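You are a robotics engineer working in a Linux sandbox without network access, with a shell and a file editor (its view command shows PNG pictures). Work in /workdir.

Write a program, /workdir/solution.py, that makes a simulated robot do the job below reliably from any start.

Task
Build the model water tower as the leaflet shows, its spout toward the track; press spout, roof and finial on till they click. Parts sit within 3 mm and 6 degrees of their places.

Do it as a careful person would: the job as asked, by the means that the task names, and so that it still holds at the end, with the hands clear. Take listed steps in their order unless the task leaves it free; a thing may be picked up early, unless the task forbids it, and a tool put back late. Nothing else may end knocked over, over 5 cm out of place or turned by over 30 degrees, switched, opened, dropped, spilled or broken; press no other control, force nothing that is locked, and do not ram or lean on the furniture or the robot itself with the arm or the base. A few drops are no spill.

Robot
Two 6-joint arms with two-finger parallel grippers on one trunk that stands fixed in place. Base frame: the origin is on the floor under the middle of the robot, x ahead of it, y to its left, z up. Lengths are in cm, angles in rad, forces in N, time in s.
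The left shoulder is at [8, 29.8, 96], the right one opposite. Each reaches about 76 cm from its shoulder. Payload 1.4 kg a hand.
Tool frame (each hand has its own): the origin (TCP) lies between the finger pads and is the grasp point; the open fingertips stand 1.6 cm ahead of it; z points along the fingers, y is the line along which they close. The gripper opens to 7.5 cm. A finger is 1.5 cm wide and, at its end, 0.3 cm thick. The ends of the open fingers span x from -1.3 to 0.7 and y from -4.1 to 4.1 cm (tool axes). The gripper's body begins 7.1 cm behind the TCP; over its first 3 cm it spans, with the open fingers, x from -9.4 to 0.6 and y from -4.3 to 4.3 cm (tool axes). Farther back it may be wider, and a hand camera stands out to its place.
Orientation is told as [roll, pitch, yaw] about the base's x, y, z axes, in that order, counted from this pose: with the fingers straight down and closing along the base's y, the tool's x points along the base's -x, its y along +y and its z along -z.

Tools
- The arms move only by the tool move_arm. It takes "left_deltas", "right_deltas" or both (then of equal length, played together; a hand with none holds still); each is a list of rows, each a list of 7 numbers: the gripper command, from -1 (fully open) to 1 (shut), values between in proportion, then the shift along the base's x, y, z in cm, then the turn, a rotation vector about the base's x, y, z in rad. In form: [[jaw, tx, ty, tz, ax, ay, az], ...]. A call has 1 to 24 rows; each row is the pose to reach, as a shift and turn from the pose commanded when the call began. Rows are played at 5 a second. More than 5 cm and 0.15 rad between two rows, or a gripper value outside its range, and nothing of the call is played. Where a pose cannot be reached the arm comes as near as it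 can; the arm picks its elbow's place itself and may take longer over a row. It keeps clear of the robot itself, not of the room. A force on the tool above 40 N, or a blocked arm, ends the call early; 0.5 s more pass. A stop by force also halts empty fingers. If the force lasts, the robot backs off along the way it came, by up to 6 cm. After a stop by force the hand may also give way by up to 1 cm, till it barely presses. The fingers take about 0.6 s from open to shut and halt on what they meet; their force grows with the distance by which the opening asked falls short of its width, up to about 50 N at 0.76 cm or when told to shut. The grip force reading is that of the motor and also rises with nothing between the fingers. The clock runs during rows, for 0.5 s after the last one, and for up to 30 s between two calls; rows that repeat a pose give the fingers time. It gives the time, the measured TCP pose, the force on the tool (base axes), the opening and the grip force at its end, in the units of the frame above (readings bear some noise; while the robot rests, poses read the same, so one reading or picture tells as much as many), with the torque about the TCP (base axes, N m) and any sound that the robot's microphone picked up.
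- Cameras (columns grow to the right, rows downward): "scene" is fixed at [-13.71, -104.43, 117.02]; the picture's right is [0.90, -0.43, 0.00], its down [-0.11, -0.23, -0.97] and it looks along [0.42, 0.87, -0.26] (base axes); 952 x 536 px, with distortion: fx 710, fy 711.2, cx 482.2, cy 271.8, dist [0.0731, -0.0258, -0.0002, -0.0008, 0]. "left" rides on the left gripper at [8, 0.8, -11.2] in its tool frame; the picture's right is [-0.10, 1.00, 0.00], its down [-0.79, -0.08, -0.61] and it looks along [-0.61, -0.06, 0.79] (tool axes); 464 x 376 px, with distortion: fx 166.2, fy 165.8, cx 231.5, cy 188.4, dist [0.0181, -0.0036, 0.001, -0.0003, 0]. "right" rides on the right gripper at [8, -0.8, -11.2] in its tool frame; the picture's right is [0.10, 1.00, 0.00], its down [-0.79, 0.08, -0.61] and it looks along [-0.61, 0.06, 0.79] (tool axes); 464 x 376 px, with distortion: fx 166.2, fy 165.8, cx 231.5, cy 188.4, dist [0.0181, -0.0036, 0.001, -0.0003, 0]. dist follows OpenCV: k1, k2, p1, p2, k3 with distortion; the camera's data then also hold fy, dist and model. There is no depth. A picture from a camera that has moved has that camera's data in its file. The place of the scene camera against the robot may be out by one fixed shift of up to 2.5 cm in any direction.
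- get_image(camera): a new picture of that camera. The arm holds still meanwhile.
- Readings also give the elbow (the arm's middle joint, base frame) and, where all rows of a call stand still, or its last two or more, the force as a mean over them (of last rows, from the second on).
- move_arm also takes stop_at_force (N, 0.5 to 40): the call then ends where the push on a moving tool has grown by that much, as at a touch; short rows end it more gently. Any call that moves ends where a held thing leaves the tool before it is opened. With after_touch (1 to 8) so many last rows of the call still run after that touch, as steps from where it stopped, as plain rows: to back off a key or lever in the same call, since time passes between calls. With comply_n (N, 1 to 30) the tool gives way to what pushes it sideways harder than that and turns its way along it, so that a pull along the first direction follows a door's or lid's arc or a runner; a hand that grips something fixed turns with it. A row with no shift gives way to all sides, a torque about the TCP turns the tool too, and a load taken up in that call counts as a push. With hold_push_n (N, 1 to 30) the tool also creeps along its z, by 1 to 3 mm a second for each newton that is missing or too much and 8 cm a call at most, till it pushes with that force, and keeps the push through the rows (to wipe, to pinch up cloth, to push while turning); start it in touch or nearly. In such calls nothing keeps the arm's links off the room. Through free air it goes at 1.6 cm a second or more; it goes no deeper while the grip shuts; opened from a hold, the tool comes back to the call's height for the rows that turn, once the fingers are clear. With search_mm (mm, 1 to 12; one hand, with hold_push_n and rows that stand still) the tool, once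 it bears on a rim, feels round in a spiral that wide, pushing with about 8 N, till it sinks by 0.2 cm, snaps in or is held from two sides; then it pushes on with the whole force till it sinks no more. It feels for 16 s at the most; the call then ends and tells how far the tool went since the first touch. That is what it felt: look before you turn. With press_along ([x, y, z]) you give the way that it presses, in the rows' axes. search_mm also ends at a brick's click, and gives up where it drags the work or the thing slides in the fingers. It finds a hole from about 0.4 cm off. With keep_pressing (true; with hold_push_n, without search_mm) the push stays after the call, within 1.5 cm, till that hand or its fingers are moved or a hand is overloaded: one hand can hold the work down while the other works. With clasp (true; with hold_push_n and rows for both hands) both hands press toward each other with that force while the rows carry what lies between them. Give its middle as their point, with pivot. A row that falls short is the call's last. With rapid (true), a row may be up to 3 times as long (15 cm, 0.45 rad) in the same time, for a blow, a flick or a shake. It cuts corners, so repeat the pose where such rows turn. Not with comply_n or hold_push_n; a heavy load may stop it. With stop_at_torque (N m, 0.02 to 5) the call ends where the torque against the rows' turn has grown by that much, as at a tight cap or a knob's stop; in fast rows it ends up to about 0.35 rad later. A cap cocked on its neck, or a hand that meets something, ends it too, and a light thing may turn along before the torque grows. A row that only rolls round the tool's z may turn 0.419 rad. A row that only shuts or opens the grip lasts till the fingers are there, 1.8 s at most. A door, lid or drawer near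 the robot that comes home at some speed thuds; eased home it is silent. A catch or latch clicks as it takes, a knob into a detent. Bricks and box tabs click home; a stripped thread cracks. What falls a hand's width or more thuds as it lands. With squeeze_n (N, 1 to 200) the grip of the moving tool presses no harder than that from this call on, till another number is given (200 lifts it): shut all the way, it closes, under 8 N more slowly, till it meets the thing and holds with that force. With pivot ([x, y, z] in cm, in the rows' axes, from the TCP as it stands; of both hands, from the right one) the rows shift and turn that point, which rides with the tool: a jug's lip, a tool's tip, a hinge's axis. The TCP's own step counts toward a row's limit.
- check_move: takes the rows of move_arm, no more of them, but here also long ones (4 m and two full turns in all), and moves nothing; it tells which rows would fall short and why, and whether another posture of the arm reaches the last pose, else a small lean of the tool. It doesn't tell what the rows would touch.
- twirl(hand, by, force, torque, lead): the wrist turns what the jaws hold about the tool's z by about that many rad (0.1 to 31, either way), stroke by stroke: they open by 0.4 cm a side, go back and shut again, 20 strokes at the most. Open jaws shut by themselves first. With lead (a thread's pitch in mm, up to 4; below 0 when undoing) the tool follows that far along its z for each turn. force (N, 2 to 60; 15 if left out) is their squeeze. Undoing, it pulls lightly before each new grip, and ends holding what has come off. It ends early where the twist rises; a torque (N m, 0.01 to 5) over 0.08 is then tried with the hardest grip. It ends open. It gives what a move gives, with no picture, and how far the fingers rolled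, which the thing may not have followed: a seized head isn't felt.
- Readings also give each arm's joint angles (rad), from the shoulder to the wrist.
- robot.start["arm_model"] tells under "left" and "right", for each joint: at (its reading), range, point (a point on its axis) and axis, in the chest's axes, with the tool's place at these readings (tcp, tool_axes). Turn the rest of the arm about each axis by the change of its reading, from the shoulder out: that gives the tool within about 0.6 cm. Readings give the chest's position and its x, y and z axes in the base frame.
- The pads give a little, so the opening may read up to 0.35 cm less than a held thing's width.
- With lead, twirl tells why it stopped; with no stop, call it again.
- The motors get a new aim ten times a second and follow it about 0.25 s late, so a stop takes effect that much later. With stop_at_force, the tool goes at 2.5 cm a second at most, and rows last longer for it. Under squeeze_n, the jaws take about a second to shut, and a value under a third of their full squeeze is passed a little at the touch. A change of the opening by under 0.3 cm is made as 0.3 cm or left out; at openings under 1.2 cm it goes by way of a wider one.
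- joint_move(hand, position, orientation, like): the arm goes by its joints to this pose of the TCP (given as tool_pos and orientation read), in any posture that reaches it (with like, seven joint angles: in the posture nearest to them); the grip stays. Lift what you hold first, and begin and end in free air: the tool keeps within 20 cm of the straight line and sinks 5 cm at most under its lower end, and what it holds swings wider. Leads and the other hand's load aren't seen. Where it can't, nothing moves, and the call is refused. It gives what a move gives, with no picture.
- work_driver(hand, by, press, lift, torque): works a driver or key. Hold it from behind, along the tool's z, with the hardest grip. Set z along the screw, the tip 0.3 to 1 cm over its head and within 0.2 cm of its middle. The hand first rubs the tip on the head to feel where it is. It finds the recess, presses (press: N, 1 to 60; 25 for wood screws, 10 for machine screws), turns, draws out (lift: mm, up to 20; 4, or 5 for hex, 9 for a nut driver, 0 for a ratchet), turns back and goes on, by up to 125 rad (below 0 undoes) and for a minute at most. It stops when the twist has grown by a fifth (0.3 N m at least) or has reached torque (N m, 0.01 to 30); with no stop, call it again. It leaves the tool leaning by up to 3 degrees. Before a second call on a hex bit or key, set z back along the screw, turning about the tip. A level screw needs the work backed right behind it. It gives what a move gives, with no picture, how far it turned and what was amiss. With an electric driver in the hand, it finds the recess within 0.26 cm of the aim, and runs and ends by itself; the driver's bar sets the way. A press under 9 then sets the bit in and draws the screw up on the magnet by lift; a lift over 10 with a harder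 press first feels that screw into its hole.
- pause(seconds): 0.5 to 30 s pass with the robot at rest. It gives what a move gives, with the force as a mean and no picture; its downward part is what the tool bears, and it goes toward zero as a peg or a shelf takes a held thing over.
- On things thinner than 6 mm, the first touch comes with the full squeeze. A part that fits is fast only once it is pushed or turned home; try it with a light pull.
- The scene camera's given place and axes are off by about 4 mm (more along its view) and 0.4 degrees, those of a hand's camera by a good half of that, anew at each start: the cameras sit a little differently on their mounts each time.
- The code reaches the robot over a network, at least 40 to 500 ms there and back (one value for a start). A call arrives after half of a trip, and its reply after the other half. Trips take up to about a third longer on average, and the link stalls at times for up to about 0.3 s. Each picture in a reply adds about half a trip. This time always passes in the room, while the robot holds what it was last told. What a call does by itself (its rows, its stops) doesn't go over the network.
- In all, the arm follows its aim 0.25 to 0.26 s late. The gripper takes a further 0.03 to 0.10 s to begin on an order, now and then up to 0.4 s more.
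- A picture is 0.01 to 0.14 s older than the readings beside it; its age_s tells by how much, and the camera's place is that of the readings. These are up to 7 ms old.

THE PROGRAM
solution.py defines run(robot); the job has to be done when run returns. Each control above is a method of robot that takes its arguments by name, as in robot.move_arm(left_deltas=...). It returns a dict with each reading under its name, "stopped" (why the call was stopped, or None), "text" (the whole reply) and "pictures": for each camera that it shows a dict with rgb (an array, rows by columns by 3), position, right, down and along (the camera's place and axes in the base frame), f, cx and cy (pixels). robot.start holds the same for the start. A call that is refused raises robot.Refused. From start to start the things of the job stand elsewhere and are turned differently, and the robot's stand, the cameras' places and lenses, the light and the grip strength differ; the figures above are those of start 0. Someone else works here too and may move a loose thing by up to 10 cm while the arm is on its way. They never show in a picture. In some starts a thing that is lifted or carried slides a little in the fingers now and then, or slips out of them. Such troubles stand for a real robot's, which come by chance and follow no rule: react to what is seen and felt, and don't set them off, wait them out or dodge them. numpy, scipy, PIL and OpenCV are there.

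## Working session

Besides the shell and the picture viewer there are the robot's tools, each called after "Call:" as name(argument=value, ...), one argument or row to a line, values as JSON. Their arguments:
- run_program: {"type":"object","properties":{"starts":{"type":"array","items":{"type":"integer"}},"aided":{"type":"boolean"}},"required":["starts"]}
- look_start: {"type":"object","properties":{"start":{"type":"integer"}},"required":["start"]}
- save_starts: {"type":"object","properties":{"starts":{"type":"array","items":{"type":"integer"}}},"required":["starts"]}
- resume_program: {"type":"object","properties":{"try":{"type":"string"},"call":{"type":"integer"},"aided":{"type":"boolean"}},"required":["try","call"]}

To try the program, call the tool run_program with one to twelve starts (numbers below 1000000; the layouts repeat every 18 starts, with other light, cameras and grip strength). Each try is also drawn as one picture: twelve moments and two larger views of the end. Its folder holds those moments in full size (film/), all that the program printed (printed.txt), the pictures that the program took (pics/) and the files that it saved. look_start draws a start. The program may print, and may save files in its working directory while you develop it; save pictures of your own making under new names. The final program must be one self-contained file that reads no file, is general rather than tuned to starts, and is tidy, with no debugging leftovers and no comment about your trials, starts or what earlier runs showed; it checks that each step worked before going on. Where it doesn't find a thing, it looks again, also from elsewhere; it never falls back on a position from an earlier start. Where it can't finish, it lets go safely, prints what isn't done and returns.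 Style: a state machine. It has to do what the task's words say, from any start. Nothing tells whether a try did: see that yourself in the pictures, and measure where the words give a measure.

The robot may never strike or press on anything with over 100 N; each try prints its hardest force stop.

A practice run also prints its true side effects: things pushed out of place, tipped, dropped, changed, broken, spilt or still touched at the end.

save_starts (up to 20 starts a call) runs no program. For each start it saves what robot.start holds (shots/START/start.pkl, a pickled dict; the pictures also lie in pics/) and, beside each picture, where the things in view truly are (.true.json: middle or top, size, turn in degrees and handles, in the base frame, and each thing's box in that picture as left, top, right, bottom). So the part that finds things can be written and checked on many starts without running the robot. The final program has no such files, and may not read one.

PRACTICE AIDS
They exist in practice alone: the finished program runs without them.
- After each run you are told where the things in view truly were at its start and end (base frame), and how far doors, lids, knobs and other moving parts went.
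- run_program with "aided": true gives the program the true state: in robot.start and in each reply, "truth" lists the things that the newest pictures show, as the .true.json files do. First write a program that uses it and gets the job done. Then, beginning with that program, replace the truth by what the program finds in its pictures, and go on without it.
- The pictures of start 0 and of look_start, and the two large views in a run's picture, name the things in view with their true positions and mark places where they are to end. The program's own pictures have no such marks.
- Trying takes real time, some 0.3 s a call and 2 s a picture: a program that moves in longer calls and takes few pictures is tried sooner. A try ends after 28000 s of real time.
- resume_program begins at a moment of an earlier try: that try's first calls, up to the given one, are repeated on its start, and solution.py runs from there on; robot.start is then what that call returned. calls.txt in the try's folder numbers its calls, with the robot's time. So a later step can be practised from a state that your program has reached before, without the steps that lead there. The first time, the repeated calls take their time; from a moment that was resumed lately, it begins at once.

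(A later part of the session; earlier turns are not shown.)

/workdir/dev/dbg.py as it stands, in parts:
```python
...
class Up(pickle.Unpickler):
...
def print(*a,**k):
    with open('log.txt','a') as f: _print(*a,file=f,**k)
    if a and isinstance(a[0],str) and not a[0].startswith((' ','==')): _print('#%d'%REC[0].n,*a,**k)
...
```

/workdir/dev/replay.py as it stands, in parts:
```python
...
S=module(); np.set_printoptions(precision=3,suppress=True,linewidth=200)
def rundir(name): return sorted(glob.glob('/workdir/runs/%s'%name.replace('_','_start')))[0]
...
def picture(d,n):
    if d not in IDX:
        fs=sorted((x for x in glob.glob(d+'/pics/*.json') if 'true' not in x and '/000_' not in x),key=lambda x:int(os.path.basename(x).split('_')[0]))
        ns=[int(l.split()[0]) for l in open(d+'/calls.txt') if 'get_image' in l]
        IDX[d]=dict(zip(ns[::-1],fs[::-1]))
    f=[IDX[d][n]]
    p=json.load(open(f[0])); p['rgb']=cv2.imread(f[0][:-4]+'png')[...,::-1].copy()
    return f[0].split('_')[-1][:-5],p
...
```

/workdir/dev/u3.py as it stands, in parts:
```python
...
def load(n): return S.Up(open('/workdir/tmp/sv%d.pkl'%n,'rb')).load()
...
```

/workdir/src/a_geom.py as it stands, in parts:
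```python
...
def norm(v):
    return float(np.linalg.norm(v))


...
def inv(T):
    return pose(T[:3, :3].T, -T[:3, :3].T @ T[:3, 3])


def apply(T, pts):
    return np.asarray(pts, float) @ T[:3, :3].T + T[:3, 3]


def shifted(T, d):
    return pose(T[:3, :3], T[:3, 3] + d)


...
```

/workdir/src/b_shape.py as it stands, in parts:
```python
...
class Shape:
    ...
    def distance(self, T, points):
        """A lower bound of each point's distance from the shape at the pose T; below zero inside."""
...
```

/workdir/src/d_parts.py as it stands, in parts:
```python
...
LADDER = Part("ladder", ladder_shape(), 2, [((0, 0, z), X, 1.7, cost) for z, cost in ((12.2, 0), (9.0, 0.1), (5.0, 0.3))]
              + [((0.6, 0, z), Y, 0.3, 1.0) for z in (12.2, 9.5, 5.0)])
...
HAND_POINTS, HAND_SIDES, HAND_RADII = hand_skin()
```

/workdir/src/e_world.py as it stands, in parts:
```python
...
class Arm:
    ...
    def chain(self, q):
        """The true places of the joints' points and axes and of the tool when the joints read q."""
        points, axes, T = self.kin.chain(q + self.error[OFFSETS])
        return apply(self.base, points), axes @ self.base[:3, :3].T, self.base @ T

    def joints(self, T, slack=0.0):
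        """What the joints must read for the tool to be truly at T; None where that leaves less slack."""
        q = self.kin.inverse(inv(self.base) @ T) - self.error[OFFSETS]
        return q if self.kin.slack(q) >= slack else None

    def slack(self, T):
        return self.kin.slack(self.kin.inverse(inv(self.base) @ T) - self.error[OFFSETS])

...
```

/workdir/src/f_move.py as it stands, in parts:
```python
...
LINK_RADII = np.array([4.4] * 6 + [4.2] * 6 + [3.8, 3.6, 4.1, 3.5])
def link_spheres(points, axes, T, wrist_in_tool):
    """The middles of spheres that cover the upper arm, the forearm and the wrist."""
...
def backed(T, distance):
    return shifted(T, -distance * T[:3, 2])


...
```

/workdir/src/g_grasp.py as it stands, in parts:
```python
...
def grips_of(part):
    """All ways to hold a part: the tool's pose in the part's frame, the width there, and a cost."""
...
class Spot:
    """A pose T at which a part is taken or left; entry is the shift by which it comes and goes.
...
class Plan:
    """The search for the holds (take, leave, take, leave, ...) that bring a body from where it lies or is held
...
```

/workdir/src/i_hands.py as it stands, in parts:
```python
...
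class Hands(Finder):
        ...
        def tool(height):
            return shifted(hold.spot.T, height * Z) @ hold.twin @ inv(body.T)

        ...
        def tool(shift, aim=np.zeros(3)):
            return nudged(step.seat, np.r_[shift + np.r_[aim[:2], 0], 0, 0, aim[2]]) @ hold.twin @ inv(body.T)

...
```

View /workdir/m.png

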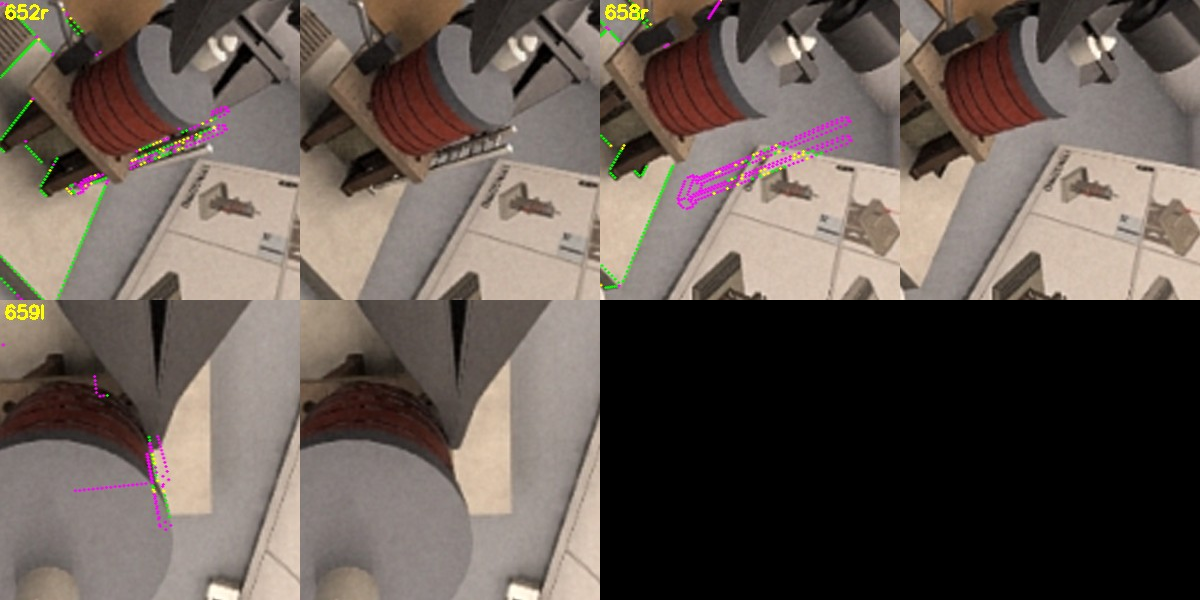

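```bash
cd /workdir/dev; export OMP_NUM_THREADS=1; python - <<'E'
from replay import *
import pickle
for n in (548,653,655,659,660):
    w,st=S.Up(open('/workdir/runs/022_start0/ck%04d.pkl'%n,'rb')).load()
    a=w.arms[0]
    print(n,'read',a.read[:3,3],'tool',a.tool[:3,3],'q',a.q,'err',a.error[:6],a.error[6:12])
k=a.kin
for q3 in np.arange(0,1.2,.1):
    q=a.q.copy(); q[2]=q3; p=k.chain(q)[0]; print('%.1f %.2f'%(q3,S.norm(p[3]-p[1])),end=' | ')
print(k.slopes,k.at)
for n in (652,653,658,659):
    name,p=picture('/workdir/runs/022_start0',n); print(n,name,p['position'],p.get('age_s'),[k for k in p if k not in ('rgb',)])
E
grep -n "^65[4-9]\|^660" ../runs/022_start0/calls.txt; ls ../runs/022_start0 | grep -v "^ck"; python - <<'E'
import pickle,numpy as np
f=open('/workdir/runs/022_start0/truth.pkl','rb')
while True:
    try: n,d=pickle.load(f)
    except EOFError: break
    if 650<=n<=665: print(n,{k:(v[0][0],v[0][1],v[0][2]) for k,v in d.items() if k in('ladder','platform','leaflet','tank rack')})
E
```

```text
548 read [39.103  6.27  77.872] tool [39.667  6.958 77.378] q [ 0.505  0.68   1.756  0.646  1.032 -1.573] err [ 0.002  0.018 -0.007  0.054  0.023 -0.019] [ 1.371 -0.164 -0.19   0.001 -0.013 -0.   ]
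653 read [61.718 16.337 84.655] tool [62.356 15.798 84.062] q [-0.044  1.201  0.944  0.735  0.607  1.85 ] err [ 0.009  0.016 -0.013  0.063  0.021 -0.017] [ 1.385 -0.143 -0.202  0.002 -0.013 -0.   ]
655 read [61.68 16.28 86.08] tool [62.307 15.739 85.498] q [-0.043  1.183  0.921  0.787  0.603  1.843] err [ 0.009  0.016 -0.013  0.063  0.021 -0.017] [ 1.385 -0.143 -0.202  0.002 -0.013 -0.   ]
659 read [63.671 16.629 86.263] tool [64.155 15.902 85.717] q [-0.049  1.427  0.417  1.087  0.597  1.775] err [ 0.011  0.017 -0.013  0.063  0.02  -0.017] [ 1.385 -0.144 -0.202  0.002 -0.013 -0.   ]
660 read [62.54 16.67 83.62] tool [62.986 15.957 83.142] q [-0.05   1.468  0.425  1.133  0.6    1.774] err [ 0.011  0.017 -0.013  0.063  0.02  -0.017] [ 1.385 -0.144 -0.202  0.002 -0.013 -0.   ]
0.0 51.25 | 0.1 51.49 | 0.2 51.61 | 0.3 51.60 | 0.4 51.46 | 0.5 51.19 | 0.6 50.79 | 0.7 50.26 | 0.8 49.61 | 0.9 48.84 | 1.0 47.94 | 1.1 46.93 | [1.2882906902134958, -0.032911144022120385, -1.5665352373247756] [0.102 0.282 1.562 1.292 1.573 0.1  ]
652 right [53.95, -6.08, 97.25] 0.136 ['position', 'right', 'down', 'along', 'f', 'cx', 'cy', 'fy', 'dist', 'model', 'age_s']
653 left [59.64, 20.97, 97.41] 0.129 ['position', 'right', 'down', 'along', 'f', 'cx', 'cy', 'fy', 'dist', 'model', 'age_s']
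658 right [53.99, -5.91, 97.51] 0.118 ['position', 'right', 'down', 'along', 'f', 'cx', 'cy', 'fy', 'dist', 'model', 'age_s']
659 left [61.64, 21.33, 99.0] 0.12 ['position', 'right', 'down', 'along', 'f', 'cx', 'cy', 'fy', 'dist', 'model', 'age_s']
654:654 1083.8 s move_arm
655:655 1085.5 s move_arm
656:656 1086.5 s move_arm
657:657 1087.8 s move_arm
658:658 1088.0 s get_image
659:659 1088.4 s get_image
660:660 1092.8 s move_arm
calls.txt
film
film.png
log.txt
o
pics
printed.txt
solution.py
truth.pkl
650 {'platform': (array([57.8, 13.4, 81. ]), -81.0, 0), 'ladder': (array([62.3, 13.7, 79.6]), -80.0, 4), 'leaflet': (array([79.4,  8.5, 85.3]), -96.0, 0), 'tank rack': (array([47.6, 36.6, 72.8]), -84.0, 0)}
651 {'platform': (array([57.8, 13.4, 81. ]), -81.0, 0), 'ladder': (array([62.4, 13.8, 79.6]), -80.0, 4), 'leaflet': (array([79.4,  8.5, 85.3]), -96.0, 0), 'tank rack': (array([47.6, 36.6, 72.8]), -84.0, 0)}
652 {'platform': (array([57.8, 13.4, 81. ]), -81.0, 0), 'ladder': (array([62.4, 13.8, 79.6]), -80.0, 4), 'leaflet': (array([79.4,  8.5, 85.3]), -96.0, 0), 'tank rack': (array([47.6, 36.6, 72.8]), -84.0, 0)}
653 {'platform': (array([57.8, 13.4, 81. ]), -81.0, 0), 'ladder': (array([62.4, 13.8, 79.6]), -80.0, 4), 'leaflet': (array([79.4,  8.5, 85.3]), -96.0, 0), 'tank rack': (array([47.6, 36.6, 72.8]), -84.0, 0)}
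654 {'platform': (array([57.8, 13.4, 81. ]), -81.0, 0), 'ladder': (array([62.3, 13.8, 79.7]), -80.0, 4), 'leaflet': (array([79.4,  8.5, 85.3]), -96.0, 0), 'tank rack': (array([47.6, 36.6, 72.8]), -84.0, 0)}
655 {'platform': (array([57.8, 13.4, 81. ]), -81.0, 0), 'ladder': (array([62.3, 13.8, 81. ]), -80.0, 4), 'leaflet': (array([79.4,  8.5, 85.3]), -96.0, 0), 'tank rack': (array([47.6, 36.6, 72.8]), -84.0, 0)}
656 {'platform': (array([57.8, 13.4, 81. ]), -81.0, 0), 'ladder': (array([63.3, 14. , 80.4]), -82.0, 4), 'leaflet': (array([79.4,  8.5, 85.3]), -96.0, 0), 'tank rack': (array([47.6, 36.6, 72.8]), -84.0, 0)}
657 {'platform': (array([57.8, 13.4, 81. ]), -81.0, 0), 'ladder': (array([64.2,  8.6, 79.5]), -56.0, 53), 'leaflet': (array([79.4,  8.5, 85.3]), -96.0, 0), 'tank rack': (array([47.6, 36.6, 72.8]), -84.0, 0)}
658 {'platform': (array([57.6, 13.5, 81.5]), -82.0, 7), 'ladder': (array([67.5, -1.1, 77.4]), 120.0, 42), 'leaflet': (array([79.4,  8.5, 85.3]), -96.0, 0), 'tank rack': (array([47.6, 36.6, 72.8]), -84.0, 0)}
659 {'platform': (array([58. , 13.5, 81.4]), -82.0, 7), 'ladder': (array([67.3, -5.4, 72.3]), -3.0, 91), 'leaflet': (array([79.4,  8.5, 85.3]), -96.0, 0), 'tank rack': (array([47.6, 36.6, 72.8]), -84.0, 0)}
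660 {'platform': (array([58.1, 13.5, 81.4]), -82.0, 7), 'ladder': (array([67.3, -5.4, 72.3]), -3.0, 91), 'leaflet': (array([79.4,  8.5, 85.3]), -96.0, 0), 'tank rack': (array([47.6, 36.6, 72.8]), -84.0, 0)}
661 {'platform': (array([58.1, 13.5, 81.4]), -82.0, 7), 'ladder': (array([67.3, -5.4, 72.3]), -3.0, 91), 'leaflet': (array([79.4,  8.5, 85.3]), -96.0, 0), 'tank rack': (array([47.6, 36.6, 72.8]), -84.0, 0)}
662 {'platform': (array([57.4, 13.4, 81.1]), -82.0, 0), 'ladder': (array([67.3, -5.4, 72.3]), -3.0, 91), 'leaflet': (array([79.4,  8.5, 85.3]), -96.0, 0), 'tank rack': (array([47.6, 36.6, 72.8]), -84.0, 0)}
663 {'platform': (array([57.2, 13.3, 81.1]), -81.0, 0), 'ladder': (array([67.3, -5.4, 72.3]), -3.0, 91), 'leaflet': (array([79.4,  8.5, 85.3]), -96.0, 0), 'tank rack': (array([47.6, 36.6, 72.8]), -84.0, 0)}
664 {'platform': (array([57.2, 13.3, 81.1]), -81.0, 0), 'ladder': (array([67.3, -5.4, 72.3]), -3.0, 91), 'leaflet': (array([79.4,  8.5, 85.3]), -96.0, 0), 'tank rack': (array([47.6, 36.6, 72.8]), -84.0, 0)}
665 {'platform': (array([57.4, 13.4, 81.1]), -81.0, 0), 'ladder': (array([67.3, -5.4, 72.3]), -3.0, 91), 'leaflet': (array([79.4,  8.5, 85.3]), -96.0, 0), 'tank rack': (array([47.6, 36.6, 72.8]), -84.0, 0)}
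```

```bash
cd /workdir/dev; export OMP_NUM_THREADS=1; grep -v "err \[" ../runs/022_start7/log.txt | awk '/^== .* REGRIP spout/{p=1} /INSPECT tank/{p=0} p' | cut -c1-200; grep -h "plan \[" ../runs/022_start0/log.txt | tail -7 | head -2 | sed 's/np.float64//g; s/array//g'; cat > u7.py <<'E'
from u3 import *
globals().update({k:v for k,v in S.__dict__.items() if k not in ('print','__name__','run')})
def ck(name,n): return S.Up(open(rundir(name)+'/ck%04d.pkl'%n,'rb')).load()[0]
def why(room,q,width,load=None):
    arm=room.arm; joints,axes,T=arm.chain(q); links=link_spheres(joints,axes,T,arm.kin.wrist_in_tool)
    hand=apply(T,HAND_POINTS+np.outer(HAND_SIDES*width/2,Y)); pts=np.vstack([hand,links[3:]]); rad=np.r_[HAND_RADII,LINK_RADII[3:]]
    r=[('table',(pts[:,2]-rad).min()-72),('wall',room.wall-(pts[:,1]+rad).max()),('self',(cdist(hand[::3],links[:10])-LINK_RADII[:10]).min()+1)]
    for i,(s,P) in enumerate(room.things):
        d=s.distance(P,pts)-rad; r.append(('%s@%s'%(np.round(s.high-s.low,1),np.round(apply(inv(T),pts[d.argmin()]),1)),d.min()))
    if len(room.spheres):
        ap=cdist(pts,room.spheres)-LINK_RADII-rad[:,None]-.5; r.append(('sph%d@%s'%(ap.min(0).argmin(),np.round(apply(inv(T),pts[ap.min(1).argmin()]),1)),ap.min()))
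    return [(n,round(float(d),2)) for n,d in sorted(r,key=lambda x:x[1])[:2]]
E
python - <<'E'
from u7 import *
w=ck('022_0',513); st=w.step; p=Plan(w,w.body,[],grips_of(LADDER)); t=Spot(p,st.seat,st.entry)
print(t.cost[0,0]); a=w.arms[0]
for k in range(2):
    T=t.tools[0,k]; print(T[:3,2],T[:3,3],[ (a.joints(P,-1), float(a.slack(P))) for P in (T,backed(T,3.5),shifted(T,st.entry))])
    if a.joints(T,-.9) is not None: print([why(p.rooms[0],a.joints(P,-1),.84) for P in (T,backed(T,3.5),shifted(T,st.entry))])
E
```

```text
== 326 REGRIP spout  cpu 137
   plan [('left', array([35.5,  1.3, 85. ]), array([-0.2 , -0.38, -0.9 ]), np.float64(6.482588523705122), 7.5)]
== 326 PRESS spout  cpu 137
   #329 look l foo[0.76/208] spout[0.52/34]
   #331 look l foo[0.75/246] spout[0.56/44]
   #333 look l foo[0.74/259] spout[0.66/48]
   #335 look l foo[0.74/262] tre[0.66/70] spout[0.65/49]
  grasp error [-0.047 -0.043  0.118 -0.005  0.002  0.001]
   #337 look l foo[0.74/262] tre[0.68/68] spout[0.66/48]
  grasp error [ 0.056 -0.074  0.181 -0.009 -0.001  0.001]
   #339 look l foo[0.73/261] tre[0.67/67] spout[0.66/50]
  grasp error [ 0.018 -0.005  0.05  -0.003  0.002  0.001]
     bear left 4.0 [-2.4  0.7  2.1] [ 0.03   0.03  -0.12   0.003 -0.001  0.003]
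     bear left 8.0 [ 0.5 -1.1  5.8] [-0.01   0.05  -0.23   0.004  0.003  0.006]
     bear left 12.0 [-2.6  0.6  9.6] [-0.13   0.04  -0.35   0.005  0.005  0.002]
   #344 TRUE MOVE platform [35.2  0.9 81.2] [34.8  0.7 81.1] -65.0 6
     bear left 16.0 [-0.2 -0.3 13.5] [-0.39  -0.01  -0.49   0.     0.013 -0.   ]
     bear left 20.0 [-0.6  0.3 17.3] [-0.4   -0.01  -0.59   0.     0.018  0.001]
     bear left 24.0 [-2.3  0.2 22.9] [-0.37   0.03  -0.66   0.004  0.02   0.001]
     bear left 28.0 [-2.  -0.6 26.2] [-0.4    0.11  -0.76   0.002  0.019  0.003]
     bear left 32.0 [-1.3 -0.2 29.1] [-0.5    0.18  -0.92   0.01   0.027  0.005]
   #350 TRUE MOVE platform [34.7  0.7 81.1] [35.2  0.9 81.2] -65.0 5
   #350 TRUE MOVE spout [30.4 -1.3 82.5] [30.8 -1.1 82.6] -65.0 4
== 352 CHECK spout  cpu 138
   #353 look l foo[0.75/254] tre[0.71/88] atform[0.73/113] spout[0.66/46]
   #354 look r foo[0.51/40] tre[0.88/42] atform[0.73/75] spout[0.58/47]
  check [ 0.002 -0.07   0.172 -0.01   0.022 -0.002] lean 0.08
== 354 CHOOSE spout  cpu 138
      truth [31.2 -1.  82.8] (-65.0, 0) est [31.058 -0.909 82.708] -66 1
== 354 REGRIP spout  cpu 138
   plan [('left', array([32.3, -0.4, 82.3]), array([ 0.75,  0.34, -0.56]), np.float64(3.991415788915006), np.float64(5.691415788915006))]
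== 354 PRESS spout  cpu 138
   #357 look l foo[0.67/232] tre[0.88/28] spout[0.69/34]
press: no clear way for the left arm
== 358 RECOVER spout  cpu 140
== 358 CHOOSE spout  cpu 140
      truth [31.2 -1.  82.8] (-65.0, 0) est [31.122 -0.888 82.718] -66 1
== 358 CHECK platform  cpu 140
   #359 look l foo[0.68/231] tre[0.84/46] atform[0.67/85] bent[0.51/43] bent[0.62/14]
  check [ 0.001  0.014  0.046 -0.005  0.002  0.004] lean 0.17
   #362 look l foo[0.75/168] tre[0.84/180] atform[0.79/135] bent[0.64/43] bent[0.56/91]
  check [-0.065  0.014  0.09  -0.005  0.003  0.005] lean 0.06
== 362 CHOOSE platform  cpu 141
      truth [35.4  1.  81. ] (-65.0, 0) est [35.262  1.09  81.014] -65 0
== 362 CHECK spout  cpu 141
   #363 look l foo[0.74/176] atform[0.78/135] spout[0.74/43]
  check [-0.001 -0.05   0.143 -0.013  0.019  0.005] lean 0.05
   #367 look r foo[0.74/97 s11] tre[0.82/18] atform[0.71/133] spout[0.69/57]
  check [ 0.007 -0.027  0.145 -0.005  0.018  0.011] lean 0.06
== 367 CHOOSE spout  cpu 142
      truth [31.2 -1.  82.8] (-65.0, 0) est [31.037 -0.894 82.729] -65 1
== 367 REGRIP spout  cpu 142
   plan [('right', array([32.3, -1. , 82.4]), array([ 0.06,  0.99, -0.16]), np.float64(4.130108957400519), np.float64(5.830108957400519))]
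== 367 PRESS spout  cpu 142
press: no clear way for the right arm
== 367 RECOVER spout  cpu 145
== 367 CHOOSE spout  cpu 145
      truth [31.2 -1.  82.8] (-65.0, 0) est [31.037 -0.894 82.729] -65 1
== 367 CHECK platform  cpu 145
   #368 look r foo[0.71/115 s11] tre[0.83/18] atform[0.71/134] bent[0.70/18]
  check [-0.059  0.034  0.104 -0.002  0.003  0.007] lean 0.05
   #372 look l foo[0.70/140] atform[0.73/122] bent[0.68/58] bent[0.49/112]
  check [-0.054  0.038  0.102 -0.002  0.003  0.007] lean 0.04
== 372 CHOOSE platform  cpu 146
      truth [35.4  1.  81. ] (-65.0, 0) est [35.239  1.093 81.026] -65 0
== 372 CHECK spout  cpu 146
   #373 look l foo[0.71/148] atform[0.73/122] spout[0.66/42]
  check [-0.011 -0.094  0.153 -0.057  0.025  0.044] lean 0.03
   #377 look r foo[0.75/108] tre[0.84/18] atform[0.71/131] spout[0.68/58]
  check [ 0.007 -0.02   0.152 -0.011  0.018  0.038] lean 0.03
== 377 CHOOSE spout  cpu 147
      truth [31.2 -1.  82.8] (-65.0, 0) est [31.029 -0.915 82.748] -64 1
== 377 REGRIP spout  cpu 147
   plan [('right', array([32.2, -0.3, 82.4]), array([ 0.78,  0.27, -0.56]), np.float64(3.991415788915006), np.float64(5.691415788915006))]
== 377 PRESS spout  cpu 147
press: no clear way for the right arm
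== 377 RECOVER spout  cpu 150
== 377 CHOOSE spout  cpu 150
      truth [31.2 -1.  82.8] (-65.0, 0) est [31.029 -0.915 82.748] -64 1
== 377 CHECK platform  cpu 150
   #378 look r foo[0.74/108] tre[0.84/16] atform[0.71/131] bent[0.64/18]
  check [-0.052  0.046  0.107 -0.002  0.002  0.008] lean 0.02
   #382 look l foo[0.73/147] atform[0.74/123] bent[0.66/58] bent[0.51/111]
  check [-0.05   0.047  0.104 -0.002  0.002  0.008] lean 0.02
== 382 CHOOSE platform  cpu 151
      truth [35.4  1.  81. ] (-65.0, 0) est [35.219  1.088 81.029] -65 0
== 382 CHECK spout  cpu 151
   #383 look l foo[0.73/147] atform[0.74/123] spout[0.61/41]
  check [ 0.005 -0.022  0.15  -0.014  0.018  0.04 ] lean 0.02
   #387 look r foo[0.74/108] tre[0.81/16] atform[0.74/131] spout[0.66/58]
  check [ 0.005 -0.016  0.15  -0.008  0.018  0.038] lean 0.01
== 387 CHOOSE spout  cpu 152
      truth [31.2 -1.  82.8] (-65.0, 0) est [31.014 -0.925 82.747] -64 1
   plan [('left', ([58.6, 13.7, 90.3]), ([ 0.26, -0.32, -0.91]), (1.3), (3.0))]
   plan [('left', ([ 52.9, -16.9,  82.7]), ([-0.01, -0.95, -0.31]), 0.3, 2.0), ('left', ([62.2, 15.7, 83.1]), ([ 0.14, -0.94, -0.31]), 0.3, 0.8999999999999999)] 8.389780426909914
[inf inf]
[ 0.129 -0.95  -0.285] [62.211 15.75  82.988] [(array([-0.011,  1.14 ,  0.998,  0.54 ,  0.29 , -1.135]), 0.05534254204025768), (array([-0.075,  1.178,  0.864,  0.83 ,  0.272, -1.338]), 0.03683218561681001), (array([-0.016,  1.24 ,  0.695,  0.758,  0.288, -1.15 ]), 0.0534133144429455)]
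[[('[5.6 5.6 5. ]@[-1.5 -0.9  0.4]', 0.16), ('[5.9 5.9 3.5]@[-2.8 -1.2 -1.1]', 0.33)], [('[5.9 5.9 3.5]@[-0.6 -0.4  1.5]', 1.9), ('[5.8 7.7 1.6]@[ 0.6 -0.4  1.5]', 1.92)], [('[5.9 5.9 3.5]@[-1.5 -0.9  0.4]', 1.9), ('[5.6 5.6 5. ]@[-1.1 -0.9  0.4]', 2.14)]]
[-0.128  0.951 -0.282] [62.691 12.25  82.983] [(array([0.509,   nan,   nan,   nan, 2.417, 2.788]), -1.0), (array([0.548,   nan,   nan,   nan, 2.382, 2.814]), -1.0), (array([0.49 ,   nan,   nan,   nan, 2.434, 2.776]), -1.0)]
```

```bash
cd /workdir/dev; cat > tr.py <<'E'
import pickle,sys,glob,numpy as np
d=glob.glob('/workdir/runs/'+sys.argv[1].replace('_','_start'))[0]; a,b=int(sys.argv[2]),int(sys.argv[3]); f=open(d+'/truth.pkl','rb')
while True:
    try: n,t=pickle.load(f)
    except EOFError: break
    if a<=n<=b: print(n,*['%s %s y%.0f t%.0f'%(k[:6],x[0],x[1],x[2]) for k,v in t.items() if any(k.startswith(s) for s in sys.argv[4:]) for x in v])
E
python tr.py 022_3 308 320 platform spout bent; python tr.py 022_7 339 352 platform spout bent; cd ../runs; grep -h -B3 "heard: snap" 022_*/log.txt | grep "bear\|snap" | cut -c1-120 | awk '/snap/{print prev; print} {prev=$0}'; grep -h -A1 "heard: snap" 022_*/log.txt | grep bear | cut -c1-100
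```

```text
308 bent [40.1 -7.1 77. ] y-87 t0 bent [44.3 -6.9 77. ] y-86 t0 platfo [43.  -6.9 81.1] y94 t3 spout [47.8 -6.8 82.6] y90 t5
309 bent [40.1 -7.1 77. ] y-87 t0 bent [44.2 -6.9 77. ] y-86 t1 platfo [42.9 -6.9 81.2] y94 t6 spout [47.7 -6.8 82.6] y90 t5
310 bent [40.1 -7.1 77. ] y-87 t1 bent [44.3 -6.9 77. ] y-86 t1 platfo [43.1 -6.9 81.2] y94 t5 spout [47.9 -6.8 82.5] y90 t5
311 bent [40.2 -7.1 77. ] y-87 t2 bent [44.4 -6.9 77. ] y-87 t3 platfo [43.3 -6.9 81.1] y93 t5 spout [48.1 -6.8 82.5] y90 t5
312 bent [40.3 -7.1 77. ] y-87 t4 bent [44.5 -6.9 77. ] y-87 t4 platfo [43.5 -6.9 81.1] y93 t4 spout [48.2 -6.8 82.5] y90 t5
313 bent [40.3 -7.1 77. ] y-87 t4 bent [44.5 -6.9 77. ] y-87 t5 platfo [43.5 -6.9 81.1] y94 t4 spout [48.3 -6.8 82.5] y90 t5
314 bent [40.3 -7.1 77. ] y-87 t4 bent [44.5 -6.9 77. ] y-87 t5 platfo [43.5 -6.9 81.1] y94 t4 spout [48.2 -6.8 82.5] y90 t5
315 bent [40.3 -7.1 77. ] y-87 t4 bent [44.5 -6.9 77. ] y-87 t4 platfo [43.5 -6.9 81.1] y94 t4 spout [48.2 -6.8 82.5] y90 t5
316 bent [40.4 -7.1 77. ] y-87 t6 bent [44.6 -6.9 76.9] y-87 t6 platfo [43.7 -6.9 81.1] y93 t3 spout [48.4 -6.8 82.5] y91 t4
317 bent [40.6 -7.1 77.1] y-87 t10 bent [44.8 -6.9 77. ] y-87 t10 platfo [44.1 -6.9 81.1] y93 t2 spout [48.9 -6.7 82.5] y90 t2
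318 bent [40.4 -7.1 77.1] y-87 t6 bent [44.6 -6.9 77. ] y-87 t6 platfo [43.7 -6.9 81.1] y93 t3 spout [48.5 -6.7 82.4] y90 t3
319 bent [40.4 -7.1 77.1] y-87 t6 bent [44.6 -6.9 77. ] y-87 t6 platfo [43.7 -6.9 81.1] y93 t4 spout [48.5 -6.7 82.4] y90 t4
320 bent [40.  -7.1 77. ] y-87 t0 bent [44.2 -6.9 77. ] y-87 t0 platfo [42.9 -7.  81. ] y93 t0 spout [47.6 -6.8 82.6] y90 t0
339 bent [38.   2.1 77. ] y-66 t0 bent [34.2  0.4 77. ] y-66 t0 platfo [35.4  0.9 81. ] y-66 t0 spout [31.  -0.9 82.7] y-66 t5
340 bent [38.   2.1 77. ] y-66 t0 bent [34.2  0.4 77. ] y-66 t0 platfo [35.3  0.9 81.2] y-66 t6 spout [31.  -1.  82.6] y-66 t5
341 bent [38.   2.1 77. ] y-66 t0 bent [34.3  0.4 77. ] y-66 t1 platfo [35.4  1.  81.3] y-66 t8 spout [31.  -0.9 82.5] y-66 t6
342 bent [38.   2.1 77. ] y-66 t0 bent [34.2  0.4 77. ] y-66 t1 platfo [35.2  0.9 81.2] y-66 t7 spout [30.8 -1.  82.5] y-65 t6
343 bent [38.   2.1 77. ] y-66 t1 bent [34.1  0.3 77. ] y-65 t1 platfo [35.2  0.9 81.2] y-65 t6 spout [30.8 -1.  82.4] y-66 t6
344 bent [37.8  2.  77. ] y-66 t4 bent [33.9  0.2 77. ] y-65 t5 platfo [34.8  0.7 81.1] y-65 t6 spout [30.4 -1.2 82.4] y-66 t7
345 bent [37.7  2.  77. ] y-66 t5 bent [33.9  0.2 77. ] y-66 t5 platfo [34.8  0.7 81.1] y-65 t5 spout [30.4 -1.2 82.4] y-66 t7
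346 bent [37.7  2.  77. ] y-66 t5 bent [33.9  0.2 77. ] y-66 t5 platfo [34.8  0.7 81.1] y-65 t5 spout [30.4 -1.2 82.4] y-66 t7
347 bent [37.7  2.  77. ] y-66 t5 bent [33.9  0.2 77. ] y-66 t5 platfo [34.8  0.7 81.1] y-65 t5 spout [30.4 -1.2 82.4] y-66 t7
348 bent [37.7  2.  77. ] y-66 t5 bent [33.9  0.2 77. ] y-66 t5 platfo [34.8  0.7 81.1] y-65 t5 spout [30.4 -1.2 82.4] y-66 t7
349 bent [37.7  2.  77. ] y-66 t5 bent [33.9  0.2 77. ] y-66 t6 platfo [34.7  0.7 81.1] y-65 t5 spout [30.4 -1.3 82.5] y-65 t6
350 bent [37.9  2.1 77. ] y-66 t2 bent [34.1  0.3 77. ] y-66 t2 platfo [35.2  0.9 81.2] y-65 t5 spout [30.8 -1.1 82.6] y-65 t4
351 bent [38.   2.1 77. ] y-66 t0 bent [34.2  0.4 77. ] y-66 t0 platfo [35.3  0.9 81.2] y-65 t4 spout [30.9 -1.1 82.5] y-65 t6
352 bent [38.   2.1 77. ] y-66 t0 bent [34.2  0.4 77. ] y-66 t0 platfo [35.4  1.  81. ] y-65 t0 spout [31.2 -1.  82.8] y-65 t0

   #315 TEXT heard: snap
     bear left 12.0 [-3.1  1.1 11.2] [-0.26  -0.07  -0.32   0.     0.002  0.001]
   #410 TEXT heard: snap
     bear left 12.0 [-3.1  1.8 11.3] [-0.1    0.03  -0.44   0.001 -0.004  0.003]
   #482 TEXT heard: snap
     bear right 28.0 [-0.6  0.4 25.1] [-0.37  -0.34  -1.35  -0.021  0.009  0.003]
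   #316 TEXT heard: snap
     bear left 16.0 [-3.4  3.5 15.1] [-0.16   0.05  -0.34   0.001  0.008 -0.   ]
   #405 TEXT heard: snap
     bear right 12.0 [ 1.6  0.6 13.3] [-0.08   0.02  -0.21  -0.001  0.002  0.002]
   #476 TEXT heard: snap
   #476 TEXT heard: snap
   #385 TEXT heard: snap
     bear right 12.0 [ 2.1 -0.7 13.9] [-0.08  -0.07  -0.07  -0.003 -0.001  0.001]
   #479 TEXT heard: snap
     bear right 12.0 [-1.7 -0.6 13.8] [-0.05   0.    -0.19  -0.004  0.001 -0.   ]
   #550 TEXT heard: snap
     bear left 16.0 [ 1.4 -1.6 16.6] [-0.12   0.01  -0.18  -0.002 -0.002 -0.003]
   #482 TEXT heard: snap
     bear right 12.0 [ 1.5  1.5 13.5] [ 0.02  -0.03  -0.2   -0.004  0.004 -0.   ]
   #588 TEXT heard: snap
     bear left 16.0 [ 0.9 -0.5 18.8] [-0.29  -0.01  -0.52   0.002  0.01   0.001]
     bear left 16.0 [ 0.3  0.6 17.9] [-0.14   0.1   -0.66   0.002 -0.003  0.003]
     bear right 32.0 [ 0.6  0.9 31.7] [-0.26  -0.37  -1.55  -0.026 -0.003  0.004]
     bear left 20.0 [ 0.1  0.2 20.3] [-0.22   0.08  -0.54  -0.001  0.007 -0.003]
     bear right 16.0 [-2.6 -1.5 14.4] [-0.11   0.02  -0.35  -0.003  0.005  0.004]
     bear right 16.0 [ 0.1  0.4 16.2] [-0.05  -0.18  -0.2   -0.011 -0.001  0.001]
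     bear right 16.0 [ 1.6  0.9 16.9] [-0.06  -0.07  -0.33  -0.003 -0.001 -0.002]
     bear left 20.0 [-0.7 -1.1 22.8] [-0.11   0.13  -0.33   0.006  0.001 -0.001]
     bear right 16.0 [ 1.2  1.  14.7] [-0.02  -0.08  -0.32  -0.002  0.003  0.   ]
```

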